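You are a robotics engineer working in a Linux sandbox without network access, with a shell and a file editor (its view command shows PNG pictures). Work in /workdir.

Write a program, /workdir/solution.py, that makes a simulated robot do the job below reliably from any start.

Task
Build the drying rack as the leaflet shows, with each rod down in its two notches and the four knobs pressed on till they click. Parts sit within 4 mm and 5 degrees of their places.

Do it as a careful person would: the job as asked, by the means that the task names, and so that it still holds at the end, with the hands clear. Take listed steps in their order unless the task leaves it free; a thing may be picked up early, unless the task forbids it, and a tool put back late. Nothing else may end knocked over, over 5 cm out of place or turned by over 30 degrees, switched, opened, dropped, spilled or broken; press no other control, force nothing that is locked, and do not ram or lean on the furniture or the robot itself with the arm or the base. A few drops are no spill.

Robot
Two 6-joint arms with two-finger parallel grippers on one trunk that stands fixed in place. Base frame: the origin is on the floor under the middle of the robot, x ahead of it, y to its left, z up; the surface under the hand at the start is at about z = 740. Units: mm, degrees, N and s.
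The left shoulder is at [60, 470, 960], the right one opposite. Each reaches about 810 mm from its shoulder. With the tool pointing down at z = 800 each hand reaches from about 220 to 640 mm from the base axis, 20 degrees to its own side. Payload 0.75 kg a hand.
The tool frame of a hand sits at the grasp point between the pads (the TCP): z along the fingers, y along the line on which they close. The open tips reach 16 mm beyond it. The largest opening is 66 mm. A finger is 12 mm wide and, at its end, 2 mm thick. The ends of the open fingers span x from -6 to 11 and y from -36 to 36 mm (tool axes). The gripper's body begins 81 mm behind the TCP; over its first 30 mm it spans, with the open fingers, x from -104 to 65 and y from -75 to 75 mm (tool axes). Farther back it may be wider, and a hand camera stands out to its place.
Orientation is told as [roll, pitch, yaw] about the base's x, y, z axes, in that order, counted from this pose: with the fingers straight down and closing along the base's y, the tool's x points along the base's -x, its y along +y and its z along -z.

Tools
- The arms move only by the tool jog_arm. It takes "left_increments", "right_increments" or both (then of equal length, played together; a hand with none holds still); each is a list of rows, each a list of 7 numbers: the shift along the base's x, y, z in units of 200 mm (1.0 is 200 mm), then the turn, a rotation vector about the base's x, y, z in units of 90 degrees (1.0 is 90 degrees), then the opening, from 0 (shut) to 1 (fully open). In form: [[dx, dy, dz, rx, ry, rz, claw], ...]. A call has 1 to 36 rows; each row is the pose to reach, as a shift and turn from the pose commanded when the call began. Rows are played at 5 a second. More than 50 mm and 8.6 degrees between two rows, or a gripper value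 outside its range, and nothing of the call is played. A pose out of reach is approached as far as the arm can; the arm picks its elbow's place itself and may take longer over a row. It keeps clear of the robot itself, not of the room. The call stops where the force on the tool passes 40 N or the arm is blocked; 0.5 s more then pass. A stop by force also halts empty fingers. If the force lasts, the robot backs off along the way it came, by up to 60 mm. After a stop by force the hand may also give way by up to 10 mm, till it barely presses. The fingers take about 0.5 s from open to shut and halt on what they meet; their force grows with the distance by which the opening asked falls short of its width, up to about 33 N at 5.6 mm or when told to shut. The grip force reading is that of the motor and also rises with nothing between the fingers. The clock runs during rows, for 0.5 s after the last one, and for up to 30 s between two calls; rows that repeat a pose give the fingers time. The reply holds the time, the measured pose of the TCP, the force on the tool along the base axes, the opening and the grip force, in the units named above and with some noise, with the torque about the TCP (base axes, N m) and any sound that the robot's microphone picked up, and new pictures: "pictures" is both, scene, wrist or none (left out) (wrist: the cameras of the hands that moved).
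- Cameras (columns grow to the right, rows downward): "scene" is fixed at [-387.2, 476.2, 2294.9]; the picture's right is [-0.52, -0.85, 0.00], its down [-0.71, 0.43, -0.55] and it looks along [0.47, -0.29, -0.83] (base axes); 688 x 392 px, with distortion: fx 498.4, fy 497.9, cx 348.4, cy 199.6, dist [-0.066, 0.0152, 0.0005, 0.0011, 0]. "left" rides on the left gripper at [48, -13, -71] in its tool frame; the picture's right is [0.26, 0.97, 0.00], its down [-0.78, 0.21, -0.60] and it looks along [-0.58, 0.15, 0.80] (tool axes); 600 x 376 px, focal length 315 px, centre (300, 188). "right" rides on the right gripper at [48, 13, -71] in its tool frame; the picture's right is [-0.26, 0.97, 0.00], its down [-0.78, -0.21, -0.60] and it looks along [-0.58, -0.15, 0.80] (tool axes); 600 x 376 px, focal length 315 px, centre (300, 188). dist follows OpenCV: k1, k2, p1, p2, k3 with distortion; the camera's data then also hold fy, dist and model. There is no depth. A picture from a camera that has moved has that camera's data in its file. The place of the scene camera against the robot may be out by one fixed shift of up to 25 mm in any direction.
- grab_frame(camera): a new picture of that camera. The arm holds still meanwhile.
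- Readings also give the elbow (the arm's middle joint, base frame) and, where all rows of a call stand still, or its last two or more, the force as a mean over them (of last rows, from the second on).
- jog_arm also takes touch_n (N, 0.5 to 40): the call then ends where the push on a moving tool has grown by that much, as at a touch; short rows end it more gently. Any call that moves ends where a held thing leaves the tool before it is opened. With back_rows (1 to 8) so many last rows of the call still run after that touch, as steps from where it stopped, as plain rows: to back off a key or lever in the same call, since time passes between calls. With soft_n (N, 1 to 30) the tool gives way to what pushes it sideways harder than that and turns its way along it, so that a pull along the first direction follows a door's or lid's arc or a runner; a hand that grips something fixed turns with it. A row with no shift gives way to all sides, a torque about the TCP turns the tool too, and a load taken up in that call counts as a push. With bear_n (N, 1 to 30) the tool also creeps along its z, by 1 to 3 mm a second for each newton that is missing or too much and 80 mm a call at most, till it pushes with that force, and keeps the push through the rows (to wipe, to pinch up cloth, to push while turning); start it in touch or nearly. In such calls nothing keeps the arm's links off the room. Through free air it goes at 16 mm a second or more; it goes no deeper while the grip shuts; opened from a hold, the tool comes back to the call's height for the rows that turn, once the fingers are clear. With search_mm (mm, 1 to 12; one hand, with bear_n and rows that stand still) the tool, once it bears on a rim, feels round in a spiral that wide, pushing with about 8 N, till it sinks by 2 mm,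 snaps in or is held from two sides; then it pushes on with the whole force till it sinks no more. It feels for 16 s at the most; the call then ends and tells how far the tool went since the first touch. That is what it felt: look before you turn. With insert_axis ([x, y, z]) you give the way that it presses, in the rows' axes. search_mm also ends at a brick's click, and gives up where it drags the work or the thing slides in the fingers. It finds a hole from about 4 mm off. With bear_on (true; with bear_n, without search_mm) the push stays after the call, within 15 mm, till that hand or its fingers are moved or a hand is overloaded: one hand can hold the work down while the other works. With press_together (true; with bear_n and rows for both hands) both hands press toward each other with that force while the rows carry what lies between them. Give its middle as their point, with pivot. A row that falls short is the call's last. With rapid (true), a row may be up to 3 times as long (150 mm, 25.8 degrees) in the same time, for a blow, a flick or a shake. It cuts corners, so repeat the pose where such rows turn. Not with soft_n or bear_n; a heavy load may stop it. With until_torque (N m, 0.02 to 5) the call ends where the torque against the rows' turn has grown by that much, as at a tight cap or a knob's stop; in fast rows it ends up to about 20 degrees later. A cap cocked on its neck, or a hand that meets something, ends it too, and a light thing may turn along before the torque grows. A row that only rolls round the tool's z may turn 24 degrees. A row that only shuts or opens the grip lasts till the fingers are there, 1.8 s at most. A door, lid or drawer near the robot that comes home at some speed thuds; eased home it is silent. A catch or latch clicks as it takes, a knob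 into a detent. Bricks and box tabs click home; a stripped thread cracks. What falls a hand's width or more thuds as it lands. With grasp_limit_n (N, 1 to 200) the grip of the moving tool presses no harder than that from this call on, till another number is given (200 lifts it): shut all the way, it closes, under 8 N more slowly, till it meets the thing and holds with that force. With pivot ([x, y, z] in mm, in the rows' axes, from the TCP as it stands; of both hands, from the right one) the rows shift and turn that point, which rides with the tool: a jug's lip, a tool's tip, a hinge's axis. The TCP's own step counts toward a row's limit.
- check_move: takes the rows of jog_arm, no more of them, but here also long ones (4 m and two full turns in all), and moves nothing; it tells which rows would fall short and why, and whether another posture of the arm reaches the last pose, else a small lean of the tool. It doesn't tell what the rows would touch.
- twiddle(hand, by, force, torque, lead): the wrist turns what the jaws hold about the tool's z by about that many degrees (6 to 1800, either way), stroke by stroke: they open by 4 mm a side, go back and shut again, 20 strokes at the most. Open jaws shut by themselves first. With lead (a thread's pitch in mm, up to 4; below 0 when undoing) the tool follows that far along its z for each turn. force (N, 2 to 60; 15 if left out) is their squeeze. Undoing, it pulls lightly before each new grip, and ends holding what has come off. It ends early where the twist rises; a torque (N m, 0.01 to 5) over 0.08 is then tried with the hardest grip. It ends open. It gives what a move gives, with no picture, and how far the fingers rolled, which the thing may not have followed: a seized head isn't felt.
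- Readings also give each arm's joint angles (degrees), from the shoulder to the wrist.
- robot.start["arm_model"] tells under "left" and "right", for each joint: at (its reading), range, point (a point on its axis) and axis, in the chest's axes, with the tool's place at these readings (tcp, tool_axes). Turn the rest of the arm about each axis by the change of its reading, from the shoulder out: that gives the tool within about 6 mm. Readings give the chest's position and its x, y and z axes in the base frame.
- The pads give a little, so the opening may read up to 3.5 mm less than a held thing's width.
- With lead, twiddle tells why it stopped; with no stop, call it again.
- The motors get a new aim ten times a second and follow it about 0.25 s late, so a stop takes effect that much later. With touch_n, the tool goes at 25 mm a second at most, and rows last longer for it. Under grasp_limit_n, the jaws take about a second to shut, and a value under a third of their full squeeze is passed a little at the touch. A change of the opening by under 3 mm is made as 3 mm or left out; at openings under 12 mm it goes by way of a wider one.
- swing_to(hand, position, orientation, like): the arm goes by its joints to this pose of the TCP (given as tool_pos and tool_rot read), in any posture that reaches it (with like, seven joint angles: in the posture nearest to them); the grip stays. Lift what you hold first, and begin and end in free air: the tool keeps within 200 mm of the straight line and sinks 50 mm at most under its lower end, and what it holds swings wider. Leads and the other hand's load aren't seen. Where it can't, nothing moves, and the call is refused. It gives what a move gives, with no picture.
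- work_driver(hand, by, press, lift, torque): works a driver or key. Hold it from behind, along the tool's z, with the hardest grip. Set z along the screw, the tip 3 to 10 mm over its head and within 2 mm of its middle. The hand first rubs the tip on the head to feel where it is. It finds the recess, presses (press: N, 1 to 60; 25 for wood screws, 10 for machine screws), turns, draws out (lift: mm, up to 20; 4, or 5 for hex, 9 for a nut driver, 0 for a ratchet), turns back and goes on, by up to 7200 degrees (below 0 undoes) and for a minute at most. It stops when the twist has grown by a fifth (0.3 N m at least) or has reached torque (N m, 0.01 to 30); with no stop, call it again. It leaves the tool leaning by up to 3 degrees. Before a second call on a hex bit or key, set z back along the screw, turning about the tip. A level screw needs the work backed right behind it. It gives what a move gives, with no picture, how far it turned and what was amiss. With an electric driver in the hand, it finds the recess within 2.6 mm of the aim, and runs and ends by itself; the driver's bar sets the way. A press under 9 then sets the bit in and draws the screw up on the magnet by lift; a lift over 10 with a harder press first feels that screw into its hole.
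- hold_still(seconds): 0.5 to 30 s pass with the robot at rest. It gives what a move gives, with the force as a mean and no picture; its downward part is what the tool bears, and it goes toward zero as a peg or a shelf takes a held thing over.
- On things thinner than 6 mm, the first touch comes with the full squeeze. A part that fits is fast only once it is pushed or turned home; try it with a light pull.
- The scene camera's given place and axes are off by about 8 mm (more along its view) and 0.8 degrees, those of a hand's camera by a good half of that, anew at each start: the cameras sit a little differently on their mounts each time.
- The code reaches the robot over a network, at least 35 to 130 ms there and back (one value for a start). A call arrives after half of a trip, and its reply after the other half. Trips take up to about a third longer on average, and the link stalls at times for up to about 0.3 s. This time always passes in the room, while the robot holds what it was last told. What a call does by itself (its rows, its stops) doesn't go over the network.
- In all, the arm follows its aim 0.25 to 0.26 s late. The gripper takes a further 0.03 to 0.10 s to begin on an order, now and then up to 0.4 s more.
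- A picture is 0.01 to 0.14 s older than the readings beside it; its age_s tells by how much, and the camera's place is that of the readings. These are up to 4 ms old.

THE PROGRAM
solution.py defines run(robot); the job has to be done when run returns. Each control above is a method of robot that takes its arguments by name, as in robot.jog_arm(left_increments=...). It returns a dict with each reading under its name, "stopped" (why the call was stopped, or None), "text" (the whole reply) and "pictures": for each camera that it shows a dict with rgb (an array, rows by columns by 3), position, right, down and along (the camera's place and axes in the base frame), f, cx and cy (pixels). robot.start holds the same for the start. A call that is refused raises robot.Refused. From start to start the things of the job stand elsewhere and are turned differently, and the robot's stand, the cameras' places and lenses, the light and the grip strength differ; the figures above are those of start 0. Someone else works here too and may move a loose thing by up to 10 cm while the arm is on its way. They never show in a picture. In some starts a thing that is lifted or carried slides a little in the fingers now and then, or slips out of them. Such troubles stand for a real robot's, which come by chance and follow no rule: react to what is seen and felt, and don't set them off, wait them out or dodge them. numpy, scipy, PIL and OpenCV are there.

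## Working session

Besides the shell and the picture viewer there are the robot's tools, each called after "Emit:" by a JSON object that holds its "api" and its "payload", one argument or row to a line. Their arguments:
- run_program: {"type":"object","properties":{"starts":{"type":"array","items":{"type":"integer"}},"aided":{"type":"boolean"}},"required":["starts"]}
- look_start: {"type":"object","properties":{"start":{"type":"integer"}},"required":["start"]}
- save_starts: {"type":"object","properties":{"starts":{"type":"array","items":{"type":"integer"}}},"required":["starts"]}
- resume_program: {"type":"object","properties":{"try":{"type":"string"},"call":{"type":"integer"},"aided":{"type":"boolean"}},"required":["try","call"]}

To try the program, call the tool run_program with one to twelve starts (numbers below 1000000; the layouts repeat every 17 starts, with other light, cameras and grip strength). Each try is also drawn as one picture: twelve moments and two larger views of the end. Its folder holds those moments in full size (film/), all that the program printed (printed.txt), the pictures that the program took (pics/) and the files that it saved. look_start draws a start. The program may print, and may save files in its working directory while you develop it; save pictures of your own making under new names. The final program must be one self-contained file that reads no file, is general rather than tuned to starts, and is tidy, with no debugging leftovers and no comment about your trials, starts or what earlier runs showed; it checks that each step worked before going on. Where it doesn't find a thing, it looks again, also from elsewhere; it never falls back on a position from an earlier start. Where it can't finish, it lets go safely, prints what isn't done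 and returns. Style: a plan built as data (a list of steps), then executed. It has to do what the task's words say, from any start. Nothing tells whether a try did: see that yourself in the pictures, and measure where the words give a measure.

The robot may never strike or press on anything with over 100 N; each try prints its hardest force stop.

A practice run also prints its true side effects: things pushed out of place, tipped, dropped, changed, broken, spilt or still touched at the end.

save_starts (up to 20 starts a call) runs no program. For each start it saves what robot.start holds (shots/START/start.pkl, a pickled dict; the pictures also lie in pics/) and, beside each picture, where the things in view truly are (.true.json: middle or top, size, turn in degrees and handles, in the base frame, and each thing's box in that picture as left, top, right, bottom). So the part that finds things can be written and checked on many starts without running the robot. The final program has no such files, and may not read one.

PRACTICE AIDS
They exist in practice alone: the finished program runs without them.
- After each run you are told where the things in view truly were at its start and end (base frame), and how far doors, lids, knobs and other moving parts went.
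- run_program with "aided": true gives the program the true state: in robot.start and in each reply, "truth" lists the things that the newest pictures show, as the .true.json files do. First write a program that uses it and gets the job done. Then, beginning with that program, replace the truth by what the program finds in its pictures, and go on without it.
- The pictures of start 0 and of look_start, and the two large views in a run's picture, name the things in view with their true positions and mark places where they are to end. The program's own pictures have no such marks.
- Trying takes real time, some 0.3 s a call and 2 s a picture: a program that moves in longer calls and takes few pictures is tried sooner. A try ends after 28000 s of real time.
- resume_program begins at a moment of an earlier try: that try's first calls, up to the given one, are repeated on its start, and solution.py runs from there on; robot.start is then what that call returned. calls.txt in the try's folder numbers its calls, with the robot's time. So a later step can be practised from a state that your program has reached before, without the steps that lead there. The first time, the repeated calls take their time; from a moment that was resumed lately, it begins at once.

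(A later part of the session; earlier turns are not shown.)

```bash
cd /workdir && sed -n 372,410p src/s1.py && cat src/s3.py src/s5.py
```

```text
class Fingers:
    """The two fingers at some opening, in the tool's frame."""
    name, tone, round, radius, length, axis = "fingers", DARK, False, 10.0, 60.0, None
    solids = box((0, 0, -200), (1, 1, -199), DARK)
    # Corners as (x, y beyond the pad, z).
    FRONT, OUTER, BACK = (8.4, 0, 15.8), (8.4, 2, 15.8), (-1.45, 0, 15.8)
    ROOT_BACK, ROOT_OUTER = (-17.75, 4.5, -30), (16.7, 19.8, -25)
    HULLS = ([FRONT, OUTER, BACK, (20, 26, -39), (20, 5, -39), (-28, 7, -56), (-28, 34, -56)],
             [(20, 26, -39), (20, 5, -39), (25, 5, -44), (25, 28, -44), (22, 7, -58),
              (22, 36, -58), (-28, 7, -56), (-28, 34, -56)])

    def __init__(self, gap):
        self.gap = gap

    def at(self, corners, side):
        return (np.array(corners, float) + Y * self.gap / 2) * [1, side, 1]

    def hulls(self):
        return [self.at(hull, side) for hull in self.HULLS for side in (-1, 1)]

    def outline(self, eye, spacing):
        pieces = []
        for side in (-1, 1):
            front, outer, back, root, root_outer = self.at(
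                [self.FRONT, self.OUTER, self.BACK, self.ROOT_BACK, self.ROOT_OUTER], side)
            pieces.append(line(outer, root_outer, np.array([0.3, side, 0.6]), DARK, spacing))
            if side * eye[1] < self.gap / 2 - 6:
                pieces.append(line(back, root, -side * Y, DARK, spacing))
                pieces.append(line(front - X, back + X, -side * Y, DARK, spacing / 2))
        return joined(pieces)


BASE, RAIL, LEAFLET = Base(), Rail(), Leaflet()
POST = Turned("post", WOOD,
              [(0, -95), (7, -95), (8, -94), (8, 65), (4.45, 65), (4.45, 92), (2.5, 95), (0, 95)],
              [(8, -95, 65), (4.4, 65, 93.5)], rests=(90,))
ROD = Turned("rod", LIGHT,
             [(0, -142), (3.2, -142), (4, -141.2), (4, -119), (5, -119), (6, -118), (6, 118),
from s2 import *


# ---------------------------------------------------------------- the arms' geometry

SHOULDER = {hand: np.array([60.0, 470.0 * SIDE[hand], 960.0]) for hand in HANDS}
UPPER_ARM, FOREARM, WRIST_TO_TOOL = np.array([59.55, 0.0, 300.0]), 300.0, 199.8
JOINT_AXES = (Z, Y, Y, Z, Y, Z)
JOINT_RANGE = np.array([[-168, -100, 6, -168, -98, -168], [168, 68.7, 172, 168, 112, 168]], float)
READ_JOINTS = [0, 1, 3, 4, 5, 6]
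TOOL_DOWN = np.diag([-1.0, 1.0, -1.0])
FULL_GAP, TIP = 66.0, 16.0

# Balls (x, y, z, radius) that enclose a finger, beyond its pad, and the rest of the gripper.
FINGER_BALLS = np.array([
    (0, 1.3, 14.5, 1.5), (7, 1.3, 14.5, 1.5), (-1.5, 2.5, 10, 2.5), (7, 2.5, 10, 2.5),
    (-2, 4, 4, 4), (7, 4, 4, 4), (-3.5, 6.3, -4, 5.5), (7.5, 6.3, -4, 5.5),
    (-5.5, 9, -14, 7.5), (7.5, 9, -14, 7.5), (-9, 12.5, -27, 10), (9, 12.5, -27, 10),
    (-15, 16, -44, 15), (13, 16, -44, 15), (-12, 17, -62, 18), (10, 17, -62, 18)], float)
GRIPPER_BALLS = np.array([
    (0, -60, -86, 25), (0, 60, -86, 25), (0, -32, -86, 26), (0, 32, -86, 26), (0, 0, -95, 37),
    (52, -10, -78, 19), (52, 10, -78, 19), (-7, 0, -125, 35), (-58, 0, -128, 30),
    (-86, 0, -124, 32), (0, 0, -165, 42), (0, 0, -200, 45)], float)


def links(hand, joints):
    """The frames of the six joints and of the tool, for one posture or a stack of them."""
    joints = np.asarray(joints, float)
    frame = pose(SHOULDER[hand])
    frames = []
    for k, offset in enumerate((0 * Z, 0 * Z, UPPER_ARM, 0 * Z, FOREARM * Z, 0 * Z)):
        rotation = turns(joints[..., k].reshape(-1, 1) * JOINT_AXES[k])
        frame = frame @ pose(offset, rotation.reshape(joints.shape[:-1] + (3, 3)))
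        frames.append(frame)
    return frames + [frame @ pose(WRIST_TO_TOOL * Z)]


def tool_at(hand, joints):
    return links(hand, joints)[-1]


def jacobian(hand, joints):
    """The tool's step for a degree of each joint."""
    *frames, tool = links(hand, joints)
    axes = np.array([frame[:3, :3] @ axis for frame, axis in zip(frames, JOINT_AXES)])
    return np.vstack([np.radians(np.cross(axes, origin(tool) - origin(np.array(frames)))).T, axes.T])


def gravity(hand, joints):
    """The torque of the arm's weight on each joint, in N m."""
    *frames, tool = links(hand, joints)
    at = origin(np.array(frames))
    axes = np.array([frame[:3, :3] @ axis for frame, axis in zip(frames, JOINT_AXES)])
    weights = ((2, (at[1] + at[2]) / 2, 7.85), (3, (at[2] + at[4]) / 2, 7.36),
               (6, place(tool, (-12, 0, -125)), 7.85))
    return sum((np.arange(6) < carried_by) * (axes * np.cross(centre - at, -Z)).sum(1) * weight / 1000
               for carried_by, centre, weight in weights)


def load(hand, joints, push):
    """The torque on each joint while the tool pushes down this hard."""
    return gravity(hand, joints) + (push and push * np.degrees(jacobian(hand, joints)[2]) / 1000)


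def postures(hand, tools):
    """Both wrist postures for a stack of tool frames, as [2, n, 6]; NaN if out of reach."""
    wrist = origin(tools) - WRIST_TO_TOOL * tools[:, :3, 2] - SHOULDER[hand]
    reach, upper = np.linalg.norm(wrist, axis=1), norm(UPPER_ARM)
    reach = np.where((reach < upper + FOREARM - 0.5) & (reach > 50), reach, np.nan)
    crook = np.arctan2(UPPER_ARM[0], UPPER_ARM[2])
    waist = np.arctan2(wrist[:, 1], wrist[:, 0])
    shoulder = (np.arctan2(np.hypot(wrist[:, 0], wrist[:, 1]), wrist[:, 2]) - crook
                - np.arccos((upper ** 2 + reach ** 2 - FOREARM ** 2) / (2 * upper * reach)))
    elbow = np.arccos((reach ** 2 - upper ** 2 - FOREARM ** 2) / (2 * upper * FOREARM)) + crook
    forearm = (turns(np.outer(np.degrees(waist), Z))
               @ turns(np.outer(np.degrees(np.nan_to_num(shoulder + elbow)), Y)))
    rest = forearm.transpose(0, 2, 1) @ tools[:, :3, :3]
    return np.degrees([np.column_stack([
        waist, shoulder, elbow, np.arctan2(sign * rest[:, 1, 2], sign * rest[:, 0, 2]),
        sign * np.arccos(np.clip(rest[:, 2, 2], -1, 1)),
        np.arctan2(sign * rest[:, 2, 1], -sign * rest[:, 2, 0])]) for sign in (1, -1)])


def nearest_posture(hand, tool, like):
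    both = postures(hand, tool[None])[:, 0]
    if np.isnan(both).any():
        raise Mishap(f"a pose is out of the {hand} arm's reach")
    both += 360 * np.round((like - both) / 360)
    return both[np.abs(both - like).sum(1).argmin()]


def awkwardness(joints):
    """Grows toward a stretched arm, a straight wrist or a joint's end; infinite beyond."""
    room = np.minimum(joints - JOINT_RANGE[0], JOINT_RANGE[1] - joints).min(-1)
    elbow, wrist = joints[..., 2], np.abs(joints[..., 4])
    cost = ((np.maximum(62 - elbow, 0) / 16) ** 2 + (np.maximum(32 - wrist, 0) / 10) ** 2
            + (np.maximum(15 - room, 0) / 10) ** 2
            + (joints[..., 3] / 130) ** 2 + (joints[..., 5] / 200) ** 2)
    return np.where((room > 0) & (elbow > 27) & (wrist > 9), cost, np.inf)


def gripper_balls(gap):
    finger = FINGER_BALLS + [0, gap / 2, 0, 0]
    return np.vstack([finger, finger * [1, -1, 1, 1], GRIPPER_BALLS])


def part_balls(shape, frame):
    """Balls that enclose a part at this frame."""
    radius = shape.radius * (1.1 if shape.round and shape is not KNOB else 1.4)
    half = max(shape.length / 2 - shape.radius, 0)
    centres = np.outer(np.linspace(-half, half, int(1.5 * half / radius) + 1), shape.axis)
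    return np.column_stack([place(frame, centres), np.full(len(centres), radius)])


def arm_balls(hand, joints, carried):
    """Centres [n, k, 3] and radii of the carried balls, then the forearm's and upper arm's."""
    _, upper, elbow, _, _, _, tool = links(hand, np.atleast_2d(joints))
    groups = ((tool, carried[:, :3]), (elbow, np.outer(np.arange(0, 251, 50), Z)),
              (upper, np.outer(np.arange(60, 301, 60), Z)))
    centres = [points @ frame[:, :3, :3].transpose(0, 2, 1) + origin(frame)[:, None]
               for frame, points in groups]
    return np.concatenate(centres, axis=1), np.r_[carried[:, 3], 55, [48] * 5, [45] * 5]
from s4 import *


# ---------------------------------------------------------------- choosing grips, views and routes

Grips = namedtuple("Grips", "tool cost")
Choice = namedtuple("Choice", "cost tool joints")
Meeting = namedtuple("Meeting", "cost giver_joints choice")
BACK_OFF, RISE, GRIP_ROOM = 45.0, 40.0, 14.0
HANDOVER_COST = 9.0
SPINS = pose(rotation=turns(np.outer(np.arange(0, 360, 15), Z)))
MEETING_FRAMES = pose(np.array([[(x, 0, z)] for x in (290, 390) for z in (930, 990, 1050, 1110)]),
                      Rotation.random(500, random_state=0).as_matrix()).reshape(-1, 4, 4)
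AIM_PIXEL = np.array([290.0, 105.0])


def grips(shape, offsets, tilts, best_tilt=0.0):
    """Tool frames, in a part's frame, whose tips stay just clear of what it lies on."""
    tools, costs = [], []
    rolls = [pose()] if shape.round else [turned(X * roll) @ turned(Y * -90) for roll in (0, 90, 180, 270)]
    for roll, offset, tilt, flip in itertools.product(rolls, offsets, tilts, (1, -1)):
        sin, cos = np.sin(np.radians(tilt)), np.cos(np.radians(tilt))
        bite = 5.0 if shape is KNOB else (min(shape.radius - 1.6, 7.5) - 5 * abs(sin)) / cos
        y, z = flip * Y, -cos * X - sin * Z
        pad = pose(Z * offset, np.column_stack([np.cross(y, z), y, z]))
        tools.append(roll @ pad @ pose((-3.4, 0, bite - TIP)))
        costs.append((offset / 45) ** 2 + ((tilt - best_tilt) / 45) ** 2)
    return Grips(np.array(tools), np.array(costs))


GRIPS = {POST: grips(POST, (-35, -15, 5, 25, 45), range(-45, 46, 15)),
         RAIL: grips(RAIL, (-48, -16, 0, 16, 48), range(-45, 46, 15)),
         ROD: grips(ROD, (-70, -45, -20, 0, 20, 45, 70), range(-45, 46, 15)),
         KNOB: grips(KNOB, (0,), [*range(-90, 91, 15), 38, 52], best_tilt=70)}


def open_gap(shape):
    return 2 * shape.radius + GRIP_ROOM


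def spun(shape, frame):
    """The frames that a part may have and still lie just like this."""
    return along(frame[:3, 2], origin(frame)) @ SPINS if shape.round else frame[None]


def lowest(shape, frame):
    """About the height of a part's lowest point."""
    rise = abs(frame[2, :3] @ shape.axis)
    return origin(frame)[2] - rise * shape.length / 2 - np.sqrt(1 - min(rise, 1) ** 2) * shape.radius


def cheapest(costs, count):
    """The indices of so many of the lowest finite costs, the lowest first."""
    return np.argsort(costs)[:min(count, np.isfinite(costs).sum())]


def backed(tools, distance):
    return tools @ pose(-Z * distance)


def all_grips(shape):
    """The grips at every spin about a round part's axis, as [spin, grip]."""
    return (SPINS if shape.round else pose()[None])[:, None] @ GRIPS[shape].tool


def passing_costs(shape, offer):
    """The cost of each of all_grips for a second hand, while the first holds by this one."""
    swept = np.vstack([gripper_balls(open_gap(shape))]
                      + [GRIPPER_BALLS - [0, 0, back, 0] for back in (BACK_OFF / 2, BACK_OFF)])
    centres, radii = swept[:, :3], swept[:, 3]
    tools = inverse(offer) @ all_grips(shape)
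    second = centres @ tools[..., :3, :3].swapaxes(-1, -2) + origin(tools)[..., None, :]
    room = (cdist(second.reshape(-1, 3), centres) - radii).min(1).reshape(second.shape[:-1])
    room = (room - radii).min(-1)
    return np.where(room > 2, HANDOVER_COST + GRIPS[shape].cost + (np.maximum(14 - room, 0) / 6) ** 2, np.inf)


@functools.cache
def passing_table(shape):
    """The cost of passing a part from each grip to each other, at the best spin."""
    return np.array([passing_costs(shape, offer).min(0) for offer in GRIPS[shape].tool])


class Planner:
    """Finds postures and routes that keep an arm clear of everything known."""

    def __init__(self, world):
        self.world = world
        self.lenses = {}
        self.random = np.random.RandomState(1)

    def obstacles(self, hand, other_arm=True, without=()):
        world = self.world
        bodies = [body for body in world.known() if body is not world.held(hand) and body not in without]
        return world.solids(bodies, [OTHER[hand]] if other_arm else [])

    def carried(self, hand):
        part, own = self.world.held(hand), gripper_balls(self.world.arms[hand].gap)
        return np.vstack([own, part_balls(part.shape, part.frame)]) if part else own

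    def clearance(self, hand, joints, carried, scene, finger_floor=None, limit=30.0):
        """For each posture, the least distance from the arm and its load to anything."""
        centres, radii = arm_balls(hand, joints, carried)
        gaps = scene.distance(centres, radii + limit) - radii
        heights = centres[..., 2] - radii - TABLE - BOARD
        fingers, count = 2 * len(FINGER_BALLS), len(carried)
        if finger_floor is not None:
            heights[:, :fingers] = np.where(heights[:, :fingers] + TABLE + BOARD > finger_floor, limit, -1)
        pedestal = np.broadcast_to(SHOULDER[hand] - np.outer([20, 110], Z), (len(centres), 2, 3))
        own = np.concatenate([centres[:, count:count + 4], centres[:, -5:], pedestal], axis=1)
        apart = np.linalg.norm(centres[:, fingers:count, None] - own[:, None], axis=-1)
        apart -= radii[fingers:count, None] + np.r_[45, 30, 30, 30, [35] * 5, 70, 100]
        return np.minimum(np.minimum(gaps, heights).min(1), apart.min((1, 2)))

    def rate(self, hand, tools, gap, scene, floor=None, rise=0.0, margin=1.5):
        """The cost and posture of each tool frame, to be reached from behind and from above."""
        stages = [tools, backed(tools, BACK_OFF / 3), backed(tools, BACK_OFF)]
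        stages += [shifted(tools, Z * height) for height in (rise / 2, rise) if rise]
        stages = np.array([postures(hand, stage) for stage in stages])
        costs = awkwardness(stages).max(0)
        costs[~(np.abs(stages - stages[0]).max((0, 3)) < 40)] = np.inf
        joints = stages[:, costs.argmin(0), np.arange(len(tools))]
        cost = costs.min(0)
        for stage in joints:
            open_ = np.flatnonzero(np.isfinite(cost))
            if len(open_):
                room = self.clearance(hand, stage[open_], gripper_balls(gap), scene, floor, margin + 10) - margin
                cost[open_] += np.where(room > 0, (np.maximum(5.5 - room, 0) / 4) ** 2, np.inf)
        return cost, joints[0]

    def best_for_each(self, hand, shape, frames, tools, scene, **limits):
        """For each of these grips, the best choice among the part's frames."""
        tools = frames[:, None] @ tools
        cost, joints = self.rate(hand, tools.reshape(-1, 4, 4), open_gap(shape), scene, **limits)
        cost, joints = cost.reshape(tools.shape[:2]), joints.reshape(tools.shape[:2] + (6,))
        best = cost.argmin(0), np.arange(tools.shape[1])
        return Choice(cost[best], tools[best], joints[best])

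    def deliveries(self, hand, part, goals, tools, margin=1.5):
        """For each of these grips, the best way to leave the part at one of the goal frames."""
        scene = Scene(self.obstacles(hand, other_arm=False, without=[part]))
        return self.best_for_each(hand, part.shape, goals, tools, scene,
                                  floor=TABLE + margin - 3, rise=RISE + 8, margin=margin)

    def delivery(self, part, goals):
        """The best way to leave a part, held as it is, at one of the goal frames."""
        choices = self.deliveries(part.parent.hand, part, goals, inverse(part.frame)[None], margin=-1.5)
        return Choice(*(column[0] for column in choices))

    def prospects(self, hand, part, goals):
        """For each hand and grip, what it costs to have this hand leave the part at a goal."""
        direct = self.deliveries(hand, part, goals, GRIPS[part.shape].tool).cost
        passed_once = (passing_table(part.shape) + direct).min(1)
        passed_twice = (passing_table(part.shape) + passed_once).min(1)
        return {hand: np.minimum(direct, passed_twice), OTHER[hand]: passed_once}, direct

    def pickups(self, hand, part):
        """For each grip, the best way to take the part from where it lies."""
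        frame = self.world.frame(part)
        scene = Scene(self.obstacles(hand, other_arm=False))
        choices = self.best_for_each(hand, part.shape, spun(part.shape, frame), GRIPS[part.shape].tool, scene,
                                     floor=max(TABLE - 1, lowest(part.shape, frame) - 0.3), rise=RISE)
        return choices._replace(cost=choices.cost + GRIPS[part.shape].cost)

    def meeting(self, giver, part, offer, prospects, frames=MEETING_FRAMES, margin=28.0):
        """Where a hand that holds a part by this grip offers it, and how the other takes it."""
        taker, shape = OTHER[giver], part.shape
        scene = Scene(self.obstacles(giver, other_arm=False, without=[part]))
        takes, take_costs = all_grips(shape).reshape(-1, 4, 4), (passing_costs(shape, offer) + prospects).ravel()
        chosen = cheapest(take_costs, 150)
        takes, take_costs = takes[chosen], take_costs[chosen]

        own = part_balls(shape, pose())
        centres = own[:, :3] @ frames[:, :3, :3].transpose(0, 2, 1) + origin(frames)[:, None]
        frames = frames[(scene.distance(centres, own[:, 3] + margin + 1) > own[:, 3] + margin).all(1)]
        if not len(frames) or not len(takes):
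            return None
        offer_costs, offer_joints = self.rate(giver, frames @ offer, open_gap(shape), scene, margin=margin)
        offer_costs += (origin(frames)[:, 2] - TABLE) / 200
        chosen = cheapest(offer_costs, 250)
        if not len(chosen):
            return None
        tools = (frames[chosen, None] @ takes).reshape(-1, 4, 4)
        costs = (offer_costs[chosen, None] + take_costs).ravel()
        offer_joints = np.repeat(offer_joints[chosen], len(takes), axis=0)
        chosen = cheapest(costs + awkwardness(postures(taker, tools)).min(0), 400)
        if not len(chosen):
            return None
        tools, offer_joints = tools[chosen], offer_joints[chosen]
        reach_costs, joints = self.rate(taker, tools, open_gap(shape), scene, margin=margin)
        costs = costs[chosen] + reach_costs
        gripper = gripper_balls(open_gap(shape))
        for best in cheapest(costs, 60):
            (first, radii), (second, _) = (arm_balls(hand, posture, gripper) for hand, posture in (
                (giver, offer_joints[best]), (taker, joints[best])))
            room = cdist(first[0], second[0]) - radii - radii[:, None]
            if min(room[len(gripper):].min(), room[:, len(gripper):].min()) > BACK_OFF + 10:
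                return Meeting(costs[best], offer_joints[best], Choice(costs[best], tools[best], joints[best]))
        return None

    def viewpoint(self, hand, targets, distances, slopes, earlier=(), margin=25.0, keep_clear=()):
        """A posture from which the hand's camera sees most of these points from a new side."""
        world, lens = self.world, self.lenses[hand]
        centre, mount = np.mean(targets, axis=0), world.cameras[hand].frame
        scene = Scene(self.obstacles(hand) + list(keep_clear))
        blocking = Scene(self.obstacles(hand))
        aim = along(np.r_[(AIM_PIXEL - lens.centre) / lens.focal, 1], (0, 0, 0))
        rolled = SPINS[::2] @ inverse(aim)
        cameras, costs = [], []
        for azimuth, slope, distance in itertools.product(range(0, 360, 20), slopes, distances):
            way = turn(Z * azimuth) @ turn(-Y * slope) @ X
            eye = centre + distance * way
            if norm(eye - SHOULDER[hand]) > 740:
                continue
            lengths = np.linalg.norm(targets - eye, axis=1)
            open_ = blocking.hit(eye, unit(targets - eye))[0] > lengths - 15
            frames = along(-way, eye) @ rolled
            local = (targets - eye) @ frames[:, :3, :3]
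            pixels = local[..., :2] / np.maximum(local[..., 2:], 1) * lens.focal + lens.centre
            seen = (lens.shows(pixels) & open_).mean(1)
            stale = sum(max(0, 1 - angle(way, origin(camera) - centre) / 60) for camera, _ in earlier)
            cameras.append(frames)
            costs.append(np.where(seen > 0.25, 12 * (1 - seen) + 8 * stale + distance / 70, np.inf))
        if not cameras:
            return None
        joints = postures(hand, np.concatenate(cameras) @ inverse(mount)).reshape(-1, 6)
        cost = np.tile(np.concatenate(costs), 2) + 0.6 * awkwardness(joints)
        cost += np.nan_to_num(np.abs(joints - world.arms[hand].joints).max(1)) / 120
        for _, posture in earlier:
            cost += np.nan_to_num(np.maximum(1 - np.linalg.norm(joints - posture, axis=1) / 90, 0))
        order = cheapest(cost, 1200)
        for batch in np.array_split(order, len(order) // 100 + 1) if len(order) else ():
            free = self.clearance(hand, joints[batch], gripper_balls(FULL_GAP), scene, limit=margin + 1) > margin
            if free.any():
                return joints[batch[free.argmax()]]
        return None

    def route(self, hand, goal, margin=16.0):
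        """Postures between which the arm can go straight by its joints; None if there are none."""
        start, carried = self.world.arms[hand].posture(), self.carried(hand)
        scene = Scene(self.obstacles(hand))
        ends = np.array([start, goal])
        end_points = origin(tool_at(hand, ends))
        end_room = self.clearance(hand, ends, carried, scene, limit=margin + 1)
        if end_room[1] < -2:
            return None

        def free(joints):
            away = np.linalg.norm(origin(tool_at(hand, joints))[:, None] - end_points, axis=-1)
            needed = np.minimum((end_room - 1.5 + 0.12 * away).min(1), margin)
            return self.clearance(hand, joints, carried, scene, limit=margin + 1) > needed

        def between(a, b):
            return np.linspace(a, b, int(np.abs((b - a) * [1, 1, 0.8, 0.4, 0.5, 0.3]).max() / 1.2) + 3)

        if free(between(start, goal)).all():
            return [goal]
        nodes = [start, goal]
        for end in ends:
            tool = tool_at(hand, end)
            ways = [shifted(tool, Z * height) for height in (50, 110, 190)]
            ways += [backed(tool, distance) for distance in (50, 110)]
            both = postures(hand, np.array(ways)).reshape(-1, 6)
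            nodes += list(both[np.abs(both - end).max(1) < 60])
            nodes += [end + [0, -lift, 0, 0, 0, 0] for lift in (12, 25, 40)]
            nodes += list(end + self.random.randn(8, 6) * [8, 8, 10, 12, 12, 15] - [0, 10, 0, 0, 0, 0])
        middles = start + self.random.rand(50, 1) * (goal - start)
        nodes = np.vstack([nodes, middles + self.random.randn(50, 6) * [14, 14, 16, 20, 20, 25] - [0, 22, 0, 0, 0, 0]])
        usable = free(nodes) & ((nodes > JOINT_RANGE[0]) & (nodes < JOINT_RANGE[1])).all(1) & (nodes[:, 2] > 27)
        usable[:2] = True
        nodes = nodes[usable]
        lengths = np.linalg.norm((nodes[:, None] - nodes) * [1, 1, 1, 0.5, 0.5, 0.4], axis=-1)
        lengths, proven = 6 + lengths + lengths ** 2 / 150, set()
        for _ in range(250):
            costs, before = dijkstra(lengths, indices=0, return_predecessors=True)
            if costs[1] > 1e5:
                break
            chain = [1]
            while chain[0] != 0:
                chain.insert(0, before[chain[0]])
            for a, b in zip(chain, chain[1:]):
                if (a, b) not in proven and not free(between(nodes[a], nodes[b])).all():
                    lengths[a, b] = lengths[b, a] = 1e6
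                    break
                proven.add((a, b))
            else:
                return list(nodes[chain[1:]])
        return None
```

```bash
cd /workdir && cat src/s6.py src/s7.py
```

```text
from s5 import *


# ---------------------------------------------------------------- driving the robot

# A joint comes to rest off its aim: by its give under load, and by a dead band of friction.
GIVE = np.array([0.16, 0.16, 0.14, 0.6, 0.3, 0.6])
BAND, BAND_PER_LOAD = np.array([0.11, 0.15, 0.12, 0.15, 0.2, 0.15]), np.array([0, 0.09, 0.09, 0, 0, 0])
SCATTER = 0.13
JOINT_SETS = np.array(list(itertools.product((0.0, 1.0), repeat=6)))
REST = np.array([0.0, -28.0, 112.0, 0.0, 78.0, 0.0])


class Driver:
    """Moves the arms to true poses, making up for their errors, and takes the pictures."""

    def __init__(self, robot, world, planner):
        self.robot, self.world, self.planner = robot, world, planner
        self.aim = dict.fromkeys(HANDS)
        self.claw = dict.fromkeys(HANDS, 1.0)
        self.push = dict.fromkeys(HANDS, 0.0)
        self.force = dict.fromkeys(HANDS, 0.0)
        self.clicks = 0
        self.take_in(robot.start)

    def call(self, control, **arguments):
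        try:
            reply = getattr(self.robot, control)(**arguments)
        except self.robot.Refused as refusal:
            raise Mishap(f"{control} was refused: {refusal}") from None
        self.clicks += bool(re.search(r"heard.*(snap|click)", reply.get("text", "")))
        if "time_s" in reply:
            self.take_in(reply)
        return reply

    def take_in(self, reply):
        """Reads the joints, and refines them by the tool's pose, which is told more finely."""
        for hand, arm in self.world.arms.items():
            joints = np.array(reply[f"{hand}_joint angles"])[READ_JOINTS] * self.signs(hand)
            rotation = Rotation.from_euler("xyz", reply[f"{hand}_tool_rot"], degrees=True).as_matrix()
            miss = step_to(tool_at(hand, joints), pose(reply[f"{hand}_tool_pos"], rotation @ TOOL_DOWN))
            rates = jacobian(hand, joints)
            joints += np.linalg.solve(rates.T @ rates + 0.5 * np.eye(6), rates.T @ miss)
            self.world.read(arm, joints, reply[f"{hand}_finger_gap"], self.push[hand])
            self.force[hand] = norm(reply[f"{hand}_contact_force"])

    @staticmethod
    def signs(hand):
        return np.array([-SIDE[hand], 1, 1, -SIDE[hand], 1, -SIDE[hand]])

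    def tool(self, hand):
        return self.world.frame(self.world.arms[hand])

    def look(self, name):
        """Takes a picture and learns from it; gives it and how well each body matched."""
        picture = self.world.develop(name, self.call("grab_frame", camera=name)["pictures"][name])
        matches = self.world.see(name, picture)
        if name in HANDS and self.world.arms[name].gap > FULL_GAP - 3:
            self.planner.lenses[name] = picture
        return picture, matches

    def check(self, hand, reply):
        if reply["stopped"]:
            self.aim[hand], self.push[hand] = None, 0.0
            self.take_in(reply)
            raise Mishap(f"the {hand} arm was stopped: {reply['stopped']}")

    def swing(self, hand, joints):
        """Sends the arm to these readings; after that its aim is known."""
        aim = joints - GIVE * gravity(hand, joints)
        tool = tool_at(hand, aim)
        angles = Rotation.from_matrix(tool[:3, :3] @ TOOL_DOWN).as_euler("xyz", degrees=True)
        reply = self.call("swing_to", hand=hand, position=origin(tool).tolist(), orientation=angles.tolist(),
                          like=np.insert(aim * self.signs(hand), 2, 0).tolist())
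        self.aim[hand] = aim
        self.check(hand, reply)

    def present_aim(self, hand):
        return self.world.arms[hand].joints if self.aim[hand] is None else self.aim[hand]

    def play(self, hand, aims):
        """Sends these aims of the joints as rows, with more between them where needed."""
        rows = [self.present_aim(hand)]
        for aim in aims:
            step = step_to(tool_at(hand, rows[-1]), tool_at(hand, aim))
            count = int(max(norm(step[:3]) / 44, norm(step[3:]) / 7.8)) + 1
            rows += list(np.linspace(rows[-1], aim, count + 1)[1:])
        for first in range(0, len(rows) - 1, 36):
            batch = np.array(rows[first:first + 37])
            start, *tools = tool_at(hand, batch)
            steps = [step_to(start, tool) / [200, 200, 200, 90, 90, 90] for tool in tools]
            reply = self.call("jog_arm", pictures="none",
                              **{f"{hand}_increments": [[*step.tolist(), self.claw[hand]] for step in steps]})
            self.check(hand, reply)
            if np.abs(self.world.arms[hand].joints - batch[-1]).max() > 4 + self.push[hand] / 3:
                self.aim[hand] = None
                return
        if self.aim[hand] is not None:
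            self.aim[hand] = rows[-1]

    def follow(self, hand, path, push=0.0):
        """Takes the joints through these true postures, pushing down this hard at the end."""
        arm = self.world.arms[hand]
        pushes = np.linspace(self.push[hand], push, len(path) + 1)[1:]
        readings = np.array([arm.joints] + [arm.reading_for(*state) for state in zip(path, pushes)])
        idle = (np.ptp(readings, axis=0) < [0.025, 0.025, 0.03, 0.06, 0.06, 0.12]) & (push == self.push[hand] == 0)
        slack = self.present_aim(hand) - arm.joints + GIVE * arm.load
        aims = []
        for before, joints, force in zip(readings, readings[1:], pushes):
            torque = load(hand, joints, force)
            band = BAND + BAND_PER_LOAD * np.abs(torque)
            moving = (np.abs(joints - before) > 0.004) & ~idle
            slack = np.where(moving, np.sign(joints - before) * band, np.clip(slack, -band - 0.3, band + 0.3))
            aims.append(joints - GIVE * torque + slack)
        self.push[hand] = push
        self.play(hand, aims + aims[-1:] * 2)

    def travel(self, hand, goal, margin=16.0):
        """Goes to a true posture by a free route; tells whether there was one."""
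        arm = self.world.arms[hand]
        for _ in range(4):
            if self.aim[hand] is None and abs(arm.joints[4]) > 5:
                self.swing(hand, arm.joints)
            route = self.planner.route(hand, goal, margin)
            if route is None:
                return False
            path, last = [], arm.posture()
            for posture in route:
                tools = tool_at(hand, np.linspace(last, posture, 9))
                steps = np.array([step_to(a, b) for a, b in zip(tools, tools[1:])])
                count = max(np.linalg.norm(steps[:, :3], axis=1).sum() / 36, np.abs(posture - last).max() / 9,
                            np.linalg.norm(steps[:, 3:], axis=1).sum() / 7)
                path += list(np.linspace(last, posture, int(count) + 2)[1:])
                last = posture
            self.follow(hand, path)
            if self.aim[hand] is not None:
                return True
        raise Mishap(f"the {hand} arm does not get where it is sent")

    def slide(self, hand, goal, pace=10.0, push=0.0):
        """Takes the tool straight to this frame, by this many mm a row."""
        arm = self.world.arms[hand]
        start = tool_at(hand, arm.posture())
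        step = step_to(self.tool(hand), goal)
        count = int(max(norm(step[:3]) / pace, norm(step[3:]) / 3, abs(push - self.push[hand]) / 3)) + 1
        path = [arm.posture()]
        for share in np.arange(1, count + 1) / count:
            path.append(nearest_posture(hand, nudge(start, share * step), path[-1]))
        if np.abs(np.diff(path, axis=0)).max() > 25:
            raise Mishap(f"the {hand} wrist would have to flip over")
        self.follow(hand, path[1:], push)

    def settle(self, hand, goal, points, across, upright):
        """Corrects the tool till these points of it are this near to where the goal frame has them.

        Each joint that moves comes to rest a little off, so it moves as few as will do."""
        arm = self.world.arms[hand]
        for _ in range(6):
            tool = self.tool(hand)
            miss, step = place(goal, points) - place(tool, points), step_to(tool, goal)
            if (np.linalg.norm(miss[:, :2], axis=1).max() < across and np.abs(miss[:, 2]).max() < upright
                    and norm(step[3:]) < 1.5):
                return
            weights = np.vstack([np.diag([1, 1, across / upright]) @ lever(tool[:3, :3] @ point)[:3]
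                                 for point in points] + [np.eye(6)[3:] * across])
            rates = weights @ jacobian(hand, arm.posture()) * JOINT_SETS[1:, None]
            moves = np.linalg.pinv(rates) @ weights @ step
            left = np.einsum("nij,nj->ni", rates, moves) - weights @ step
            best = ((left ** 2).sum(1) + SCATTER ** 2 * (rates ** 2).sum((1, 2))).argmin()
            self.follow(hand, [arm.posture() + np.clip(moves[best], -3, 3)])

    def set_gap(self, hand, gap):
        """Opens the fingers to this gap, or shuts them hard with 0."""
        if abs(gap / FULL_GAP - self.claw[hand]) > 0.01:
            self.claw[hand] = float(gap / FULL_GAP)
            self.play(hand, [self.present_aim(hand)] * 3)
from s6 import *


# ---------------------------------------------------------------- looking round

class Scout:
    """Decides where the hands look, to find things or to measure them."""

    def __init__(self, world, planner, driver):
        self.world, self.planner, self.driver = world, planner, driver

    def rest(self, hand):
        if np.abs(self.world.arms[hand].posture() - REST).max() > 8:
            return self.driver.travel(hand, REST) or self.driver.travel(hand, REST, 6.0)
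        return True

    def rest_both(self, first="left"):
        if not all([self.rest(hand) for hand in (first, OTHER[first])]) and not all(map(self.rest, HANDS)):
            raise Mishap("an arm has no free way back")

    def reach(self, hand, posture, margin=16.0):
        """Goes to a posture, after moving the other arm aside if that is in the way."""
        if not self.driver.travel(hand, posture, margin):
            if self.world.held(OTHER[hand]) is None:
                self.rest(OTHER[hand])
            if not self.driver.travel(hand, posture, margin / 2):
                raise Mishap(f"the {hand} arm has no free way")

    def check_base(self):
        """Makes sure, by the scene camera, that the base stands where it did."""
        picture, matches = self.driver.look("scene")
        if matches.get(self.world.base, 1) < 0.5:
            self.world.find_base(picture)
            raise Mishap("the base is not where it was")

    def look(self, hand):
        picture, matches = self.driver.look(hand)
        if matches.get(self.world.base, 1) < 0.4:
            self.check_base()
        return picture, matches

    def views(self, hand, targets, distances, slopes, count, margin=25.0, keep_clear=()):
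        """Looks at these points from up to so many sides, and yields each look."""
        earlier = []
        self.driver.set_gap(hand, FULL_GAP)
        for _ in range(count + 2):
            posture = self.planner.viewpoint(hand, np.array(targets), distances, slopes, earlier,
                                             margin, keep_clear)
            if posture is None or count == 0:
                return
            earlier.append((tool_at(hand, posture) @ self.world.cameras[hand].frame, posture))
            if self.driver.travel(hand, posture, min(margin, 40.0) - 8):
                count -= 1
                yield self.look(hand)

    def nearer_hand(self, point):
        return min(HANDS, key=lambda hand: norm(point - SHOULDER[hand]))

    def get_bearings(self):
        """Finds the base and the leaflet, and measures both arms' errors against the base."""
        world, driver = self.world, self.driver
        for waist in (0, 35, -35):
            for hand in HANDS:
                driver.swing(hand, REST + [SIDE[hand] * waist, 0, 0, 0, 0, 0])
                driver.look(hand)
            picture = driver.look("scene")[0]
            if world.base.frame is None and world.find_base(picture):
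                picture = driver.look("scene")[0]
            if world.leaflet.frame is None:
                world.find_leaflet(picture)
            if world.base.frame is not None and world.leaflet.frame is not None:
                break
        if world.base.frame is None:
            raise Mishap("the rack's base is not to be seen")
        for hand in HANDS:
            matched = 0
            for distances, margin, count in (((330, 400), 70.0, 2), ((230, 300, 380), 45.0, 6)):
                corners = [place(world.base.frame, at + Z * BASE.TOP) for at in BASE.SOCKETS.values()]
                targets = corners + list((corners + origin(world.base.frame) + Z * BASE.TOP) / 2)
                for _, matches in self.views(hand, targets, distances, (35, 50, 65, 80), count, margin):
                    matched += matches.get(world.base, 0) > 0.7
            self.rest(hand)
            if matched < 3 or hand in world.backdrops:
                raise Mishap(f"the {hand} camera does not make out the base")
        self.check_base()

    def lost(self):
        return [shape for shape in PARTS
                if any(part.shape is shape and part.frame is None for part in self.world.parts)]

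    def survey(self, slopes=(65, 85), first="left"):
        """Looks over the whole table for the lost parts."""
        for hand in (first, OTHER[first]):
            if self.world.held(hand) or not self.lost():
                continue
            self.rest(OTHER[hand])
            pictures = []
            for x, y in ((310, 100), (490, 100), (660, 100), (680, 290), (500, 290), (310, 290),
                         (310, 480), (490, 480), (660, 480)):
                targets = [(x + dx, SIDE[hand] * y + dy, TABLE + 20) for dx in (-95, 0, 95) for dy in (-95, 0, 95)]
                pictures += [picture for picture, _ in self.views(hand, targets, (290, 350), slopes, 1, 40.0)]
            low, high = WORK_AREA.copy()
            (low if hand == "left" else high)[1] = -70 * SIDE[hand]
            self.world.find_parts(self.lost(), pictures, low, high)
            self.rest(hand)

    def look_for_lost(self, radius=130.0):
        """Looks for each newly lost part round its last place, and then everywhere."""
        for part in self.world.parts:
            if part.frame is None and part.last_seen is not None:
                centre = np.r_[part.last_seen[:2], TABLE + 20]
                hand = self.nearer_hand(centre)
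                hand = OTHER[hand] if self.world.held(hand) else hand
                targets = [centre] + [centre + 0.8 * radius * heading(a) for a in range(0, 360, 45)]
                pictures = [picture for picture, _ in self.views(hand, targets, (260, 330), (55, 70, 85), 3, 35.0)]
                part.last_seen = None
                if not self.world.find_parts([part.shape], pictures, centre - radius - 130, centre + radius + 130):
                    self.survey(first=hand)
                self.rest(hand)

    def study_knob(self, knob):
        """Looks at a knob from close by, to tell which way up it is."""
        world, centre = self.world, origin(knob.frame)
        world.put(knob, knob.frame, spread(2, 8))
        targets = [centre + 14 * heading(a) + 5 * Z for a in (0, 120, 240)]
        pictures = [picture for picture, _ in self.views(
            self.nearer_hand(centre), targets, (135, 170, 220), (35, 50, 65), 2)]
        if pictures:
            support, _, frame = world.try_part(KNOB, origin(knob.frame), 0, pictures, knob)
            if support < 0.55:
                world.forget(knob)
                raise Mishap("a knob is not where it was")
            world.put(knob, frame, spread(1, 3))
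```

```bash
cd /workdir && cat src/s8.py
```

```text
from s7 import *


# ---------------------------------------------------------------- handling the parts

# How deep a part goes in, the hardest push on it, and how near to its seat it may be let go.
Fitting = namedtuple("Fitting", "depth push slack")
FITTINGS = {POST: Fitting(22.0, 24.0, 2.8), RAIL: Fitting(30.0, 18.0, 2.8),
            KNOB: Fitting(10.0, 54.0, 6.5), ROD: Fitting(9.0, 3.0, 2.8)}
HARDEST_PUSH = 33.0
HOVER = 16.0


def alike(shape, frame):
    """All the frames in which a part fills the same seat."""
    frames = spun(shape, frame)
    if shape in (RAIL, ROD):
        frames = np.concatenate([frames, frames @ turned((Z if shape is RAIL else Y) * 180)])
    return frames


def points_along(shape, frame):
    """A part's ends and its middle."""
    return place(frame, np.outer([-0.5, 0, 0.5], shape.axis) * shape.length)


def aligned(shape, frame, seat):
    """The frame that fills the seat and is turned least from the part's present one."""
    if not shape.round:
        return min(alike(shape, seat), key=lambda goal: norm(step_to(frame, goal)[3:]))
    axis = seat[:3, 2] * (np.sign(seat[:3, 2] @ frame[:3, 2]) if shape is ROD else 1)
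    return pose(origin(seat), turn(turn_between(frame[:3, 2], axis)) @ frame[:3, :3])


class Handler:
    """Picks parts up, passes them between the hands and lets them down."""

    def __init__(self, world, planner, driver, scout):
        self.world, self.planner, self.driver, self.scout = world, planner, driver, scout
        self.studied = set()
        self.unseen = 0

    def in_hand(self):
        return next(filter(None, map(self.world.held, HANDS)), None)

    def lose(self, part, how):
        self.world.forget(part)
        self.studied.discard(part)
        raise Mishap(f"the {part.shape.name} {how}")

    def take(self, hand, part, choice):
        """Grips a part, from the table or from the other hand, and checks that it is held."""
        world, driver, arm = self.world, self.driver, self.world.arms[hand]
        giver = part.parent.hand if isinstance(part.parent, Arm) else None
        grip = inverse(world.frame(part)) @ choice.tool
        driver.set_gap(hand, open_gap(part.shape))
        self.scout.reach(hand, nearest_posture(hand, backed(choice.tool, BACK_OFF), choice.joints))
        world.loosen(part, spread(0.5, 0.4))
        for distance in (14.0, 0.0):
            if self.scout.look(hand)[1].get(part, 1.0) < 0.45:
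                if giver:
                    raise Mishap(f"the {part.shape.name} has shifted in the fingers")
                self.lose(part, "is not where it was")
            driver.slide(hand, backed(world.frame(part) @ grip, distance), 10.0 if distance else 4.0)
            driver.settle(hand, backed(world.frame(part) @ grip, distance), [PAD], *(
                (2.5, 4.0) if distance else (1.4, 1.4)))
        driver.set_gap(hand, 0)
        if abs(arm.gap - 2 * part.shape.radius + 1.5) > 3.5:
            driver.set_gap(hand, open_gap(part.shape))
            if giver:
                raise Mishap(f"the {part.shape.name} is not between the fingers")
            self.lose(part, "is not between the fingers")
        world.attach(part, arm)
        world.loosen(part, spread((0.7, 1.5, 0.7), (2, 1.5, 2)))
        self.centre_between_pads(part)
        self.studied.discard(part)
        if giver:
            driver.set_gap(giver, open_gap(part.shape))
            driver.slide(giver, backed(driver.tool(giver), BACK_OFF))
        else:
            driver.slide(hand, shifted(driver.tool(hand), Z * RISE))
        self.check_grip(hand)

    def centre_between_pads(self, part):
        axis = part.frame[:3, :3] @ part.shape.axis
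        held_at = origin(part.frame) + axis * (axis @ (PAD - origin(part.frame)))
        square = swung(part.frame, turn_between(axis, axis * [1, 0, 1]), held_at)
        arm = lever(origin(part.frame) - held_at)
        self.world.assume(part, shifted(square, -Y * held_at[1]), arm @ spread((30, 0.4, 30), (1, 30, 1)) @ arm.T)

    def holds(self, hand):
        part = self.world.held(hand)
        return part is not None and self.world.arms[hand].gap > 2 * part.shape.radius - 5

    def feel_grip(self, hand):
        if self.world.held(hand) and not self.holds(hand):
            self.lose(self.world.held(hand), "has slipped out")

    def check_grip(self, hand):
        """Makes sure that the part is still in the hand, and measures how it sits there."""
        world, part = self.world, self.world.held(hand)
        self.feel_grip(hand)
        world.loosen(part, world.play(part) / 30)
        if self.scout.look(hand)[1].get(part, 1.0) < 0.5:
            world.loosen(part, 2 * world.play(part))
            self.watch(part, points_along(part.shape, world.frame(part)), 2)

    def available(self, shape):
        """The loose parts of a shape, looked for if there are none; those on the rack first."""
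        world = self.world
        for slopes in ((65, 85), (45, 60)):
            if not world.loose(shape):
                self.scout.survey(slopes)
        if not world.loose(shape):
            raise Mishap(f"no {shape.name} is to be found")
        astray = [part for part in world.loose(shape) if origin(part.frame)[2] > TABLE + 45]
        return astray or world.loose(shape)

    def pick_up(self, parts, hand, prospects, direct):
        """Takes the part, by the hand and grip, that promises the easiest way to its place."""
        options = []
        for part, picker in itertools.product(parts, HANDS):
            choices = self.planner.pickups(picker, part)
            costs = choices.cost + prospects[picker] + norm(origin(part.frame) - SHOULDER[picker]) / 1000
            options += [(costs[grip], grip, part, picker, choices) for grip in cheapest(costs, 4)]
        for cost, grip, part, picker, choices in sorted(options, key=lambda option: option[0])[:12]:
            if part.shape is KNOB and part not in self.studied:
                self.scout.study_knob(part)
                self.studied.add(part)
                return
            if picker == hand and direct[grip] == prospects[hand][grip] or self.planner.meeting(
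                    picker, part, GRIPS[part.shape].tool[grip], prospects[OTHER[picker]]):
                self.scout.rest(OTHER[picker])
                self.take(picker, part, Choice(cost, choices.tool[grip], choices.joints[grip]))
                return
        raise Mishap(f"no hand can get hold of a {parts[0].shape.name}")

    def hand_over(self, part, prospects):
        """Passes a held part to the other hand, in the air."""
        giver = part.parent.hand
        taker = OTHER[giver]
        meeting = self.planner.meeting(giver, part, inverse(part.frame), prospects[taker])
        if meeting is None:
            self.set_down(part)
            raise Mishap(f"the {part.shape.name} cannot be passed on from this grip")
        self.scout.reach(giver, meeting.giver_joints)
        self.check_grip(giver)
        if part.shape is not KNOB:
            self.watch(part, points_along(part.shape, self.world.frame(part)), 1)
        meeting = self.planner.meeting(giver, part, inverse(part.frame), prospects[taker],
                                       self.world.frame(part)[None], margin=15.0)
        if meeting:
            self.take(taker, part, meeting.choice)
            self.scout.rest(giver)

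    def fetch(self, shape, hand, goals):
        """Gets a part into the hand, gripped so that it can be left at one of the goal frames."""
        for _ in range(10):
            part = self.in_hand()
            if part is None:
                parts = self.available(shape)
                self.pick_up(parts, hand, *self.planner.prospects(hand, parts[0], goals))
            elif part.shape is not shape:
                self.set_down(part)
            elif part.parent.hand == hand and np.isfinite(self.planner.delivery(part, goals).cost):
                return part
            else:
                self.hand_over(part, self.planner.prospects(hand, part, goals)[0])
        raise Mishap(f"no {shape.name} could be brought to the {hand} hand")

    def carry(self, part, goals, height):
        """Brings a held part to this height over the best of the goal frames; gives that one."""
        hand, choice = part.parent.hand, self.planner.delivery(part, goals)
        if not np.isfinite(choice.cost):
            raise Mishap(f"the {part.shape.name} cannot be left there with this grip")
        goal = choice.tool @ part.frame
        self.scout.reach(hand, nearest_posture(hand, shifted(choice.tool, Z * (height + 4)), choice.joints))
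        return goal

    def watch(self, part, targets, count, drop=0.0):
        """Has the free hand measure the held part and what lies round these points."""
        hand, keep_clear = part.parent.hand, []
        lowered = shifted(self.driver.tool(hand), -Z * drop)
        for tool in (lowered, backed(lowered, BACK_OFF)) if drop else ():
            posture = nearest_posture(hand, tool, self.world.arms[hand].posture())
            centres, radii = arm_balls(hand, posture, self.planner.carried(hand))
            keep_clear.append((hand, balls(centres[0], radii), pose()))
        supports = [matches.get(part, 0) for _, matches in self.scout.views(
            OTHER[hand], targets, (150, 200, 260, 330), (20, 32, 45, 60), count, 25.0, keep_clear)]
        self.feel_grip(hand)
        self.unseen = 0 if max(supports, default=0) > 0.55 else self.unseen + 1
        if self.unseen:
            self.world.loosen(part, 2 * self.world.play(part))
            raise Mishap(f"the other hand does not make out the {part.shape.name}")

    def lower(self, hand, goal, fitting):
        """Takes the tool down to a frame in short steps, harder where it sticks; gives the height left."""
        driver, clicks = self.driver, self.driver.clicks
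        push, guided, left = 0.0, False, np.inf

        def height():
            return origin(driver.tool(hand) - goal)[2]

        for _ in range(26):
            before = height()
            if not guided and before < fitting.depth - 4:
                guided, goal = True, shifted(goal, origin(driver.tool(hand) - goal) * [1, 1, 0])
            step = np.clip(before + 0.5, 0.5, 2.0 if push else 9.0 if guided else 5.0)
            driver.slide(hand, shifted(goal, Z * (before - step)), 2.5, push)
            self.feel_grip(hand)
            left = min(left, height())
            if driver.clicks > clicks or driver.force[hand] > HARDEST_PUSH:
                break
            if before - height() < 0.3 * step or left < 0.5:
                home = left < 1.5 and fitting is not FITTINGS[KNOB]
                if push >= (min(fitting.push, 6) if home or left > fitting.depth - 2 else fitting.push):
                    break
                push = min(push + (6 if driver.force[hand] < 22 else 3), fitting.push)
        driver.slide(hand, shifted(driver.tool(hand), Z * (left - height())))
        return left

    def let_go(self, hand, shape):
        world, driver, part = self.world, self.driver, self.world.held(hand)
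        driver.set_gap(hand, open_gap(shape))
        world.shake(world.arms[hand], 0.5, 1.5)
        if part:
            world.attach(part, None)
            world.loosen(part, spread(2, 3))
        driver.slide(hand, backed(driver.tool(hand), BACK_OFF), 8.0)

    def press(self, hand, knob, seat):
        """Presses a knob that sits loose on its tenon down with the shut fingertips."""
        world, driver = self.world, self.driver
        leans = np.array([pose(Z * KNOB.length / 2, turn(Y * lean) @ TOOL_DOWN) for lean in range(-45, 46, 15)])
        tools = (spun(KNOB, seat)[:, None] @ leans @ pose((-3.4, 0, -TIP))).reshape(-1, 4, 4)
        scene = Scene(self.planner.obstacles(hand, other_arm=False, without=[knob]))
        costs, joints = self.planner.rate(hand, tools, 0.0, scene, rise=RISE)
        best = np.argmin(costs + 6 * tools[:, 2, 2])
        if not np.isfinite(costs[best]):
            raise Mishap("the top of the knob is out of reach")
        grip = inverse(world.frame(knob)) @ shifted(tools[best], origin(world.frame(knob) - seat))
        driver.set_gap(hand, open_gap(KNOB))
        self.scout.reach(hand, nearest_posture(hand, shifted(tools[best], Z * RISE), joints[best]))
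        self.scout.look(hand)
        driver.set_gap(hand, 0)
        over = shifted(world.frame(knob) @ grip, Z * 5)
        driver.slide(hand, over, 5.0)
        driver.settle(hand, over, [PAD], 1.5, 2.0)
        self.lower(hand, shifted(over, Z * origin(tools[best] - over)[2]), FITTINGS[KNOB])
        driver.slide(hand, shifted(driver.tool(hand), Z * RISE))
        driver.set_gap(hand, open_gap(KNOB))

    def set_down(self, part):
        """Lays a held part on a free spot of the table."""
        world, hand, shape = self.world, part.parent.hand, part.shape
        scene = Scene(self.planner.obstacles(hand, other_arm=False))
        goals = []
        for x, y, yaw, rest in itertools.product(range(320, 560, 70), range(200, 530, 40), (0, 90, 180, 270),
                                                 shape.rests[:2 if shape is KNOB else 4]):
            frame = pose((x, SIDE[hand] * y, TABLE + shape.radius), turn(Z * yaw) @ rest)
            own = part_balls(shape, frame)
            if (scene.distance(own[:, :3], 50) > 45).all():
                goals.append(spun(shape, shifted(frame, Z * BOARD))[::2])
        if not goals:
            raise Mishap("there is no free place on the table")
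        goal = self.carry(part, np.concatenate(goals), HOVER)
        self.lower(hand, shifted(goal, -Z * (BOARD + 1)) @ inverse(part.frame), Fitting(0.0, 3.0, 0.0))
        self.let_go(hand, shape)
        self.unseen = 0
        if self.scout.look(hand)[1].get(part, 0) < 0.6:
            self.lose(part, "has not stayed where it was laid")

    def get_clear(self, hand):
        """Frees a hand after a mishap: it opens if it is empty, and draws back from what is near."""
        world, driver, planner = self.world, self.driver, self.planner
        arm, part = world.arms[hand], world.held(hand)
        if driver.aim[hand] is None and abs(arm.joints[4]) > 5:
            driver.swing(hand, arm.joints)
        if not part and driver.claw[hand] == 0:
            driver.set_gap(hand, min(arm.gap + GRIP_ROOM, FULL_GAP))
        tool, scene = driver.tool(hand), Scene(planner.obstacles(hand))
        ways = np.array([tool, shifted(tool, Z * RISE) if part else backed(tool, BACK_OFF)])
        joints = [nearest_posture(hand, way, arm.posture()) for way in ways]
        here, there = planner.clearance(hand, joints, planner.carried(hand), scene)
        if here < 15 and there > here - 1:
            driver.slide(hand, ways[1], 5.0)
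```

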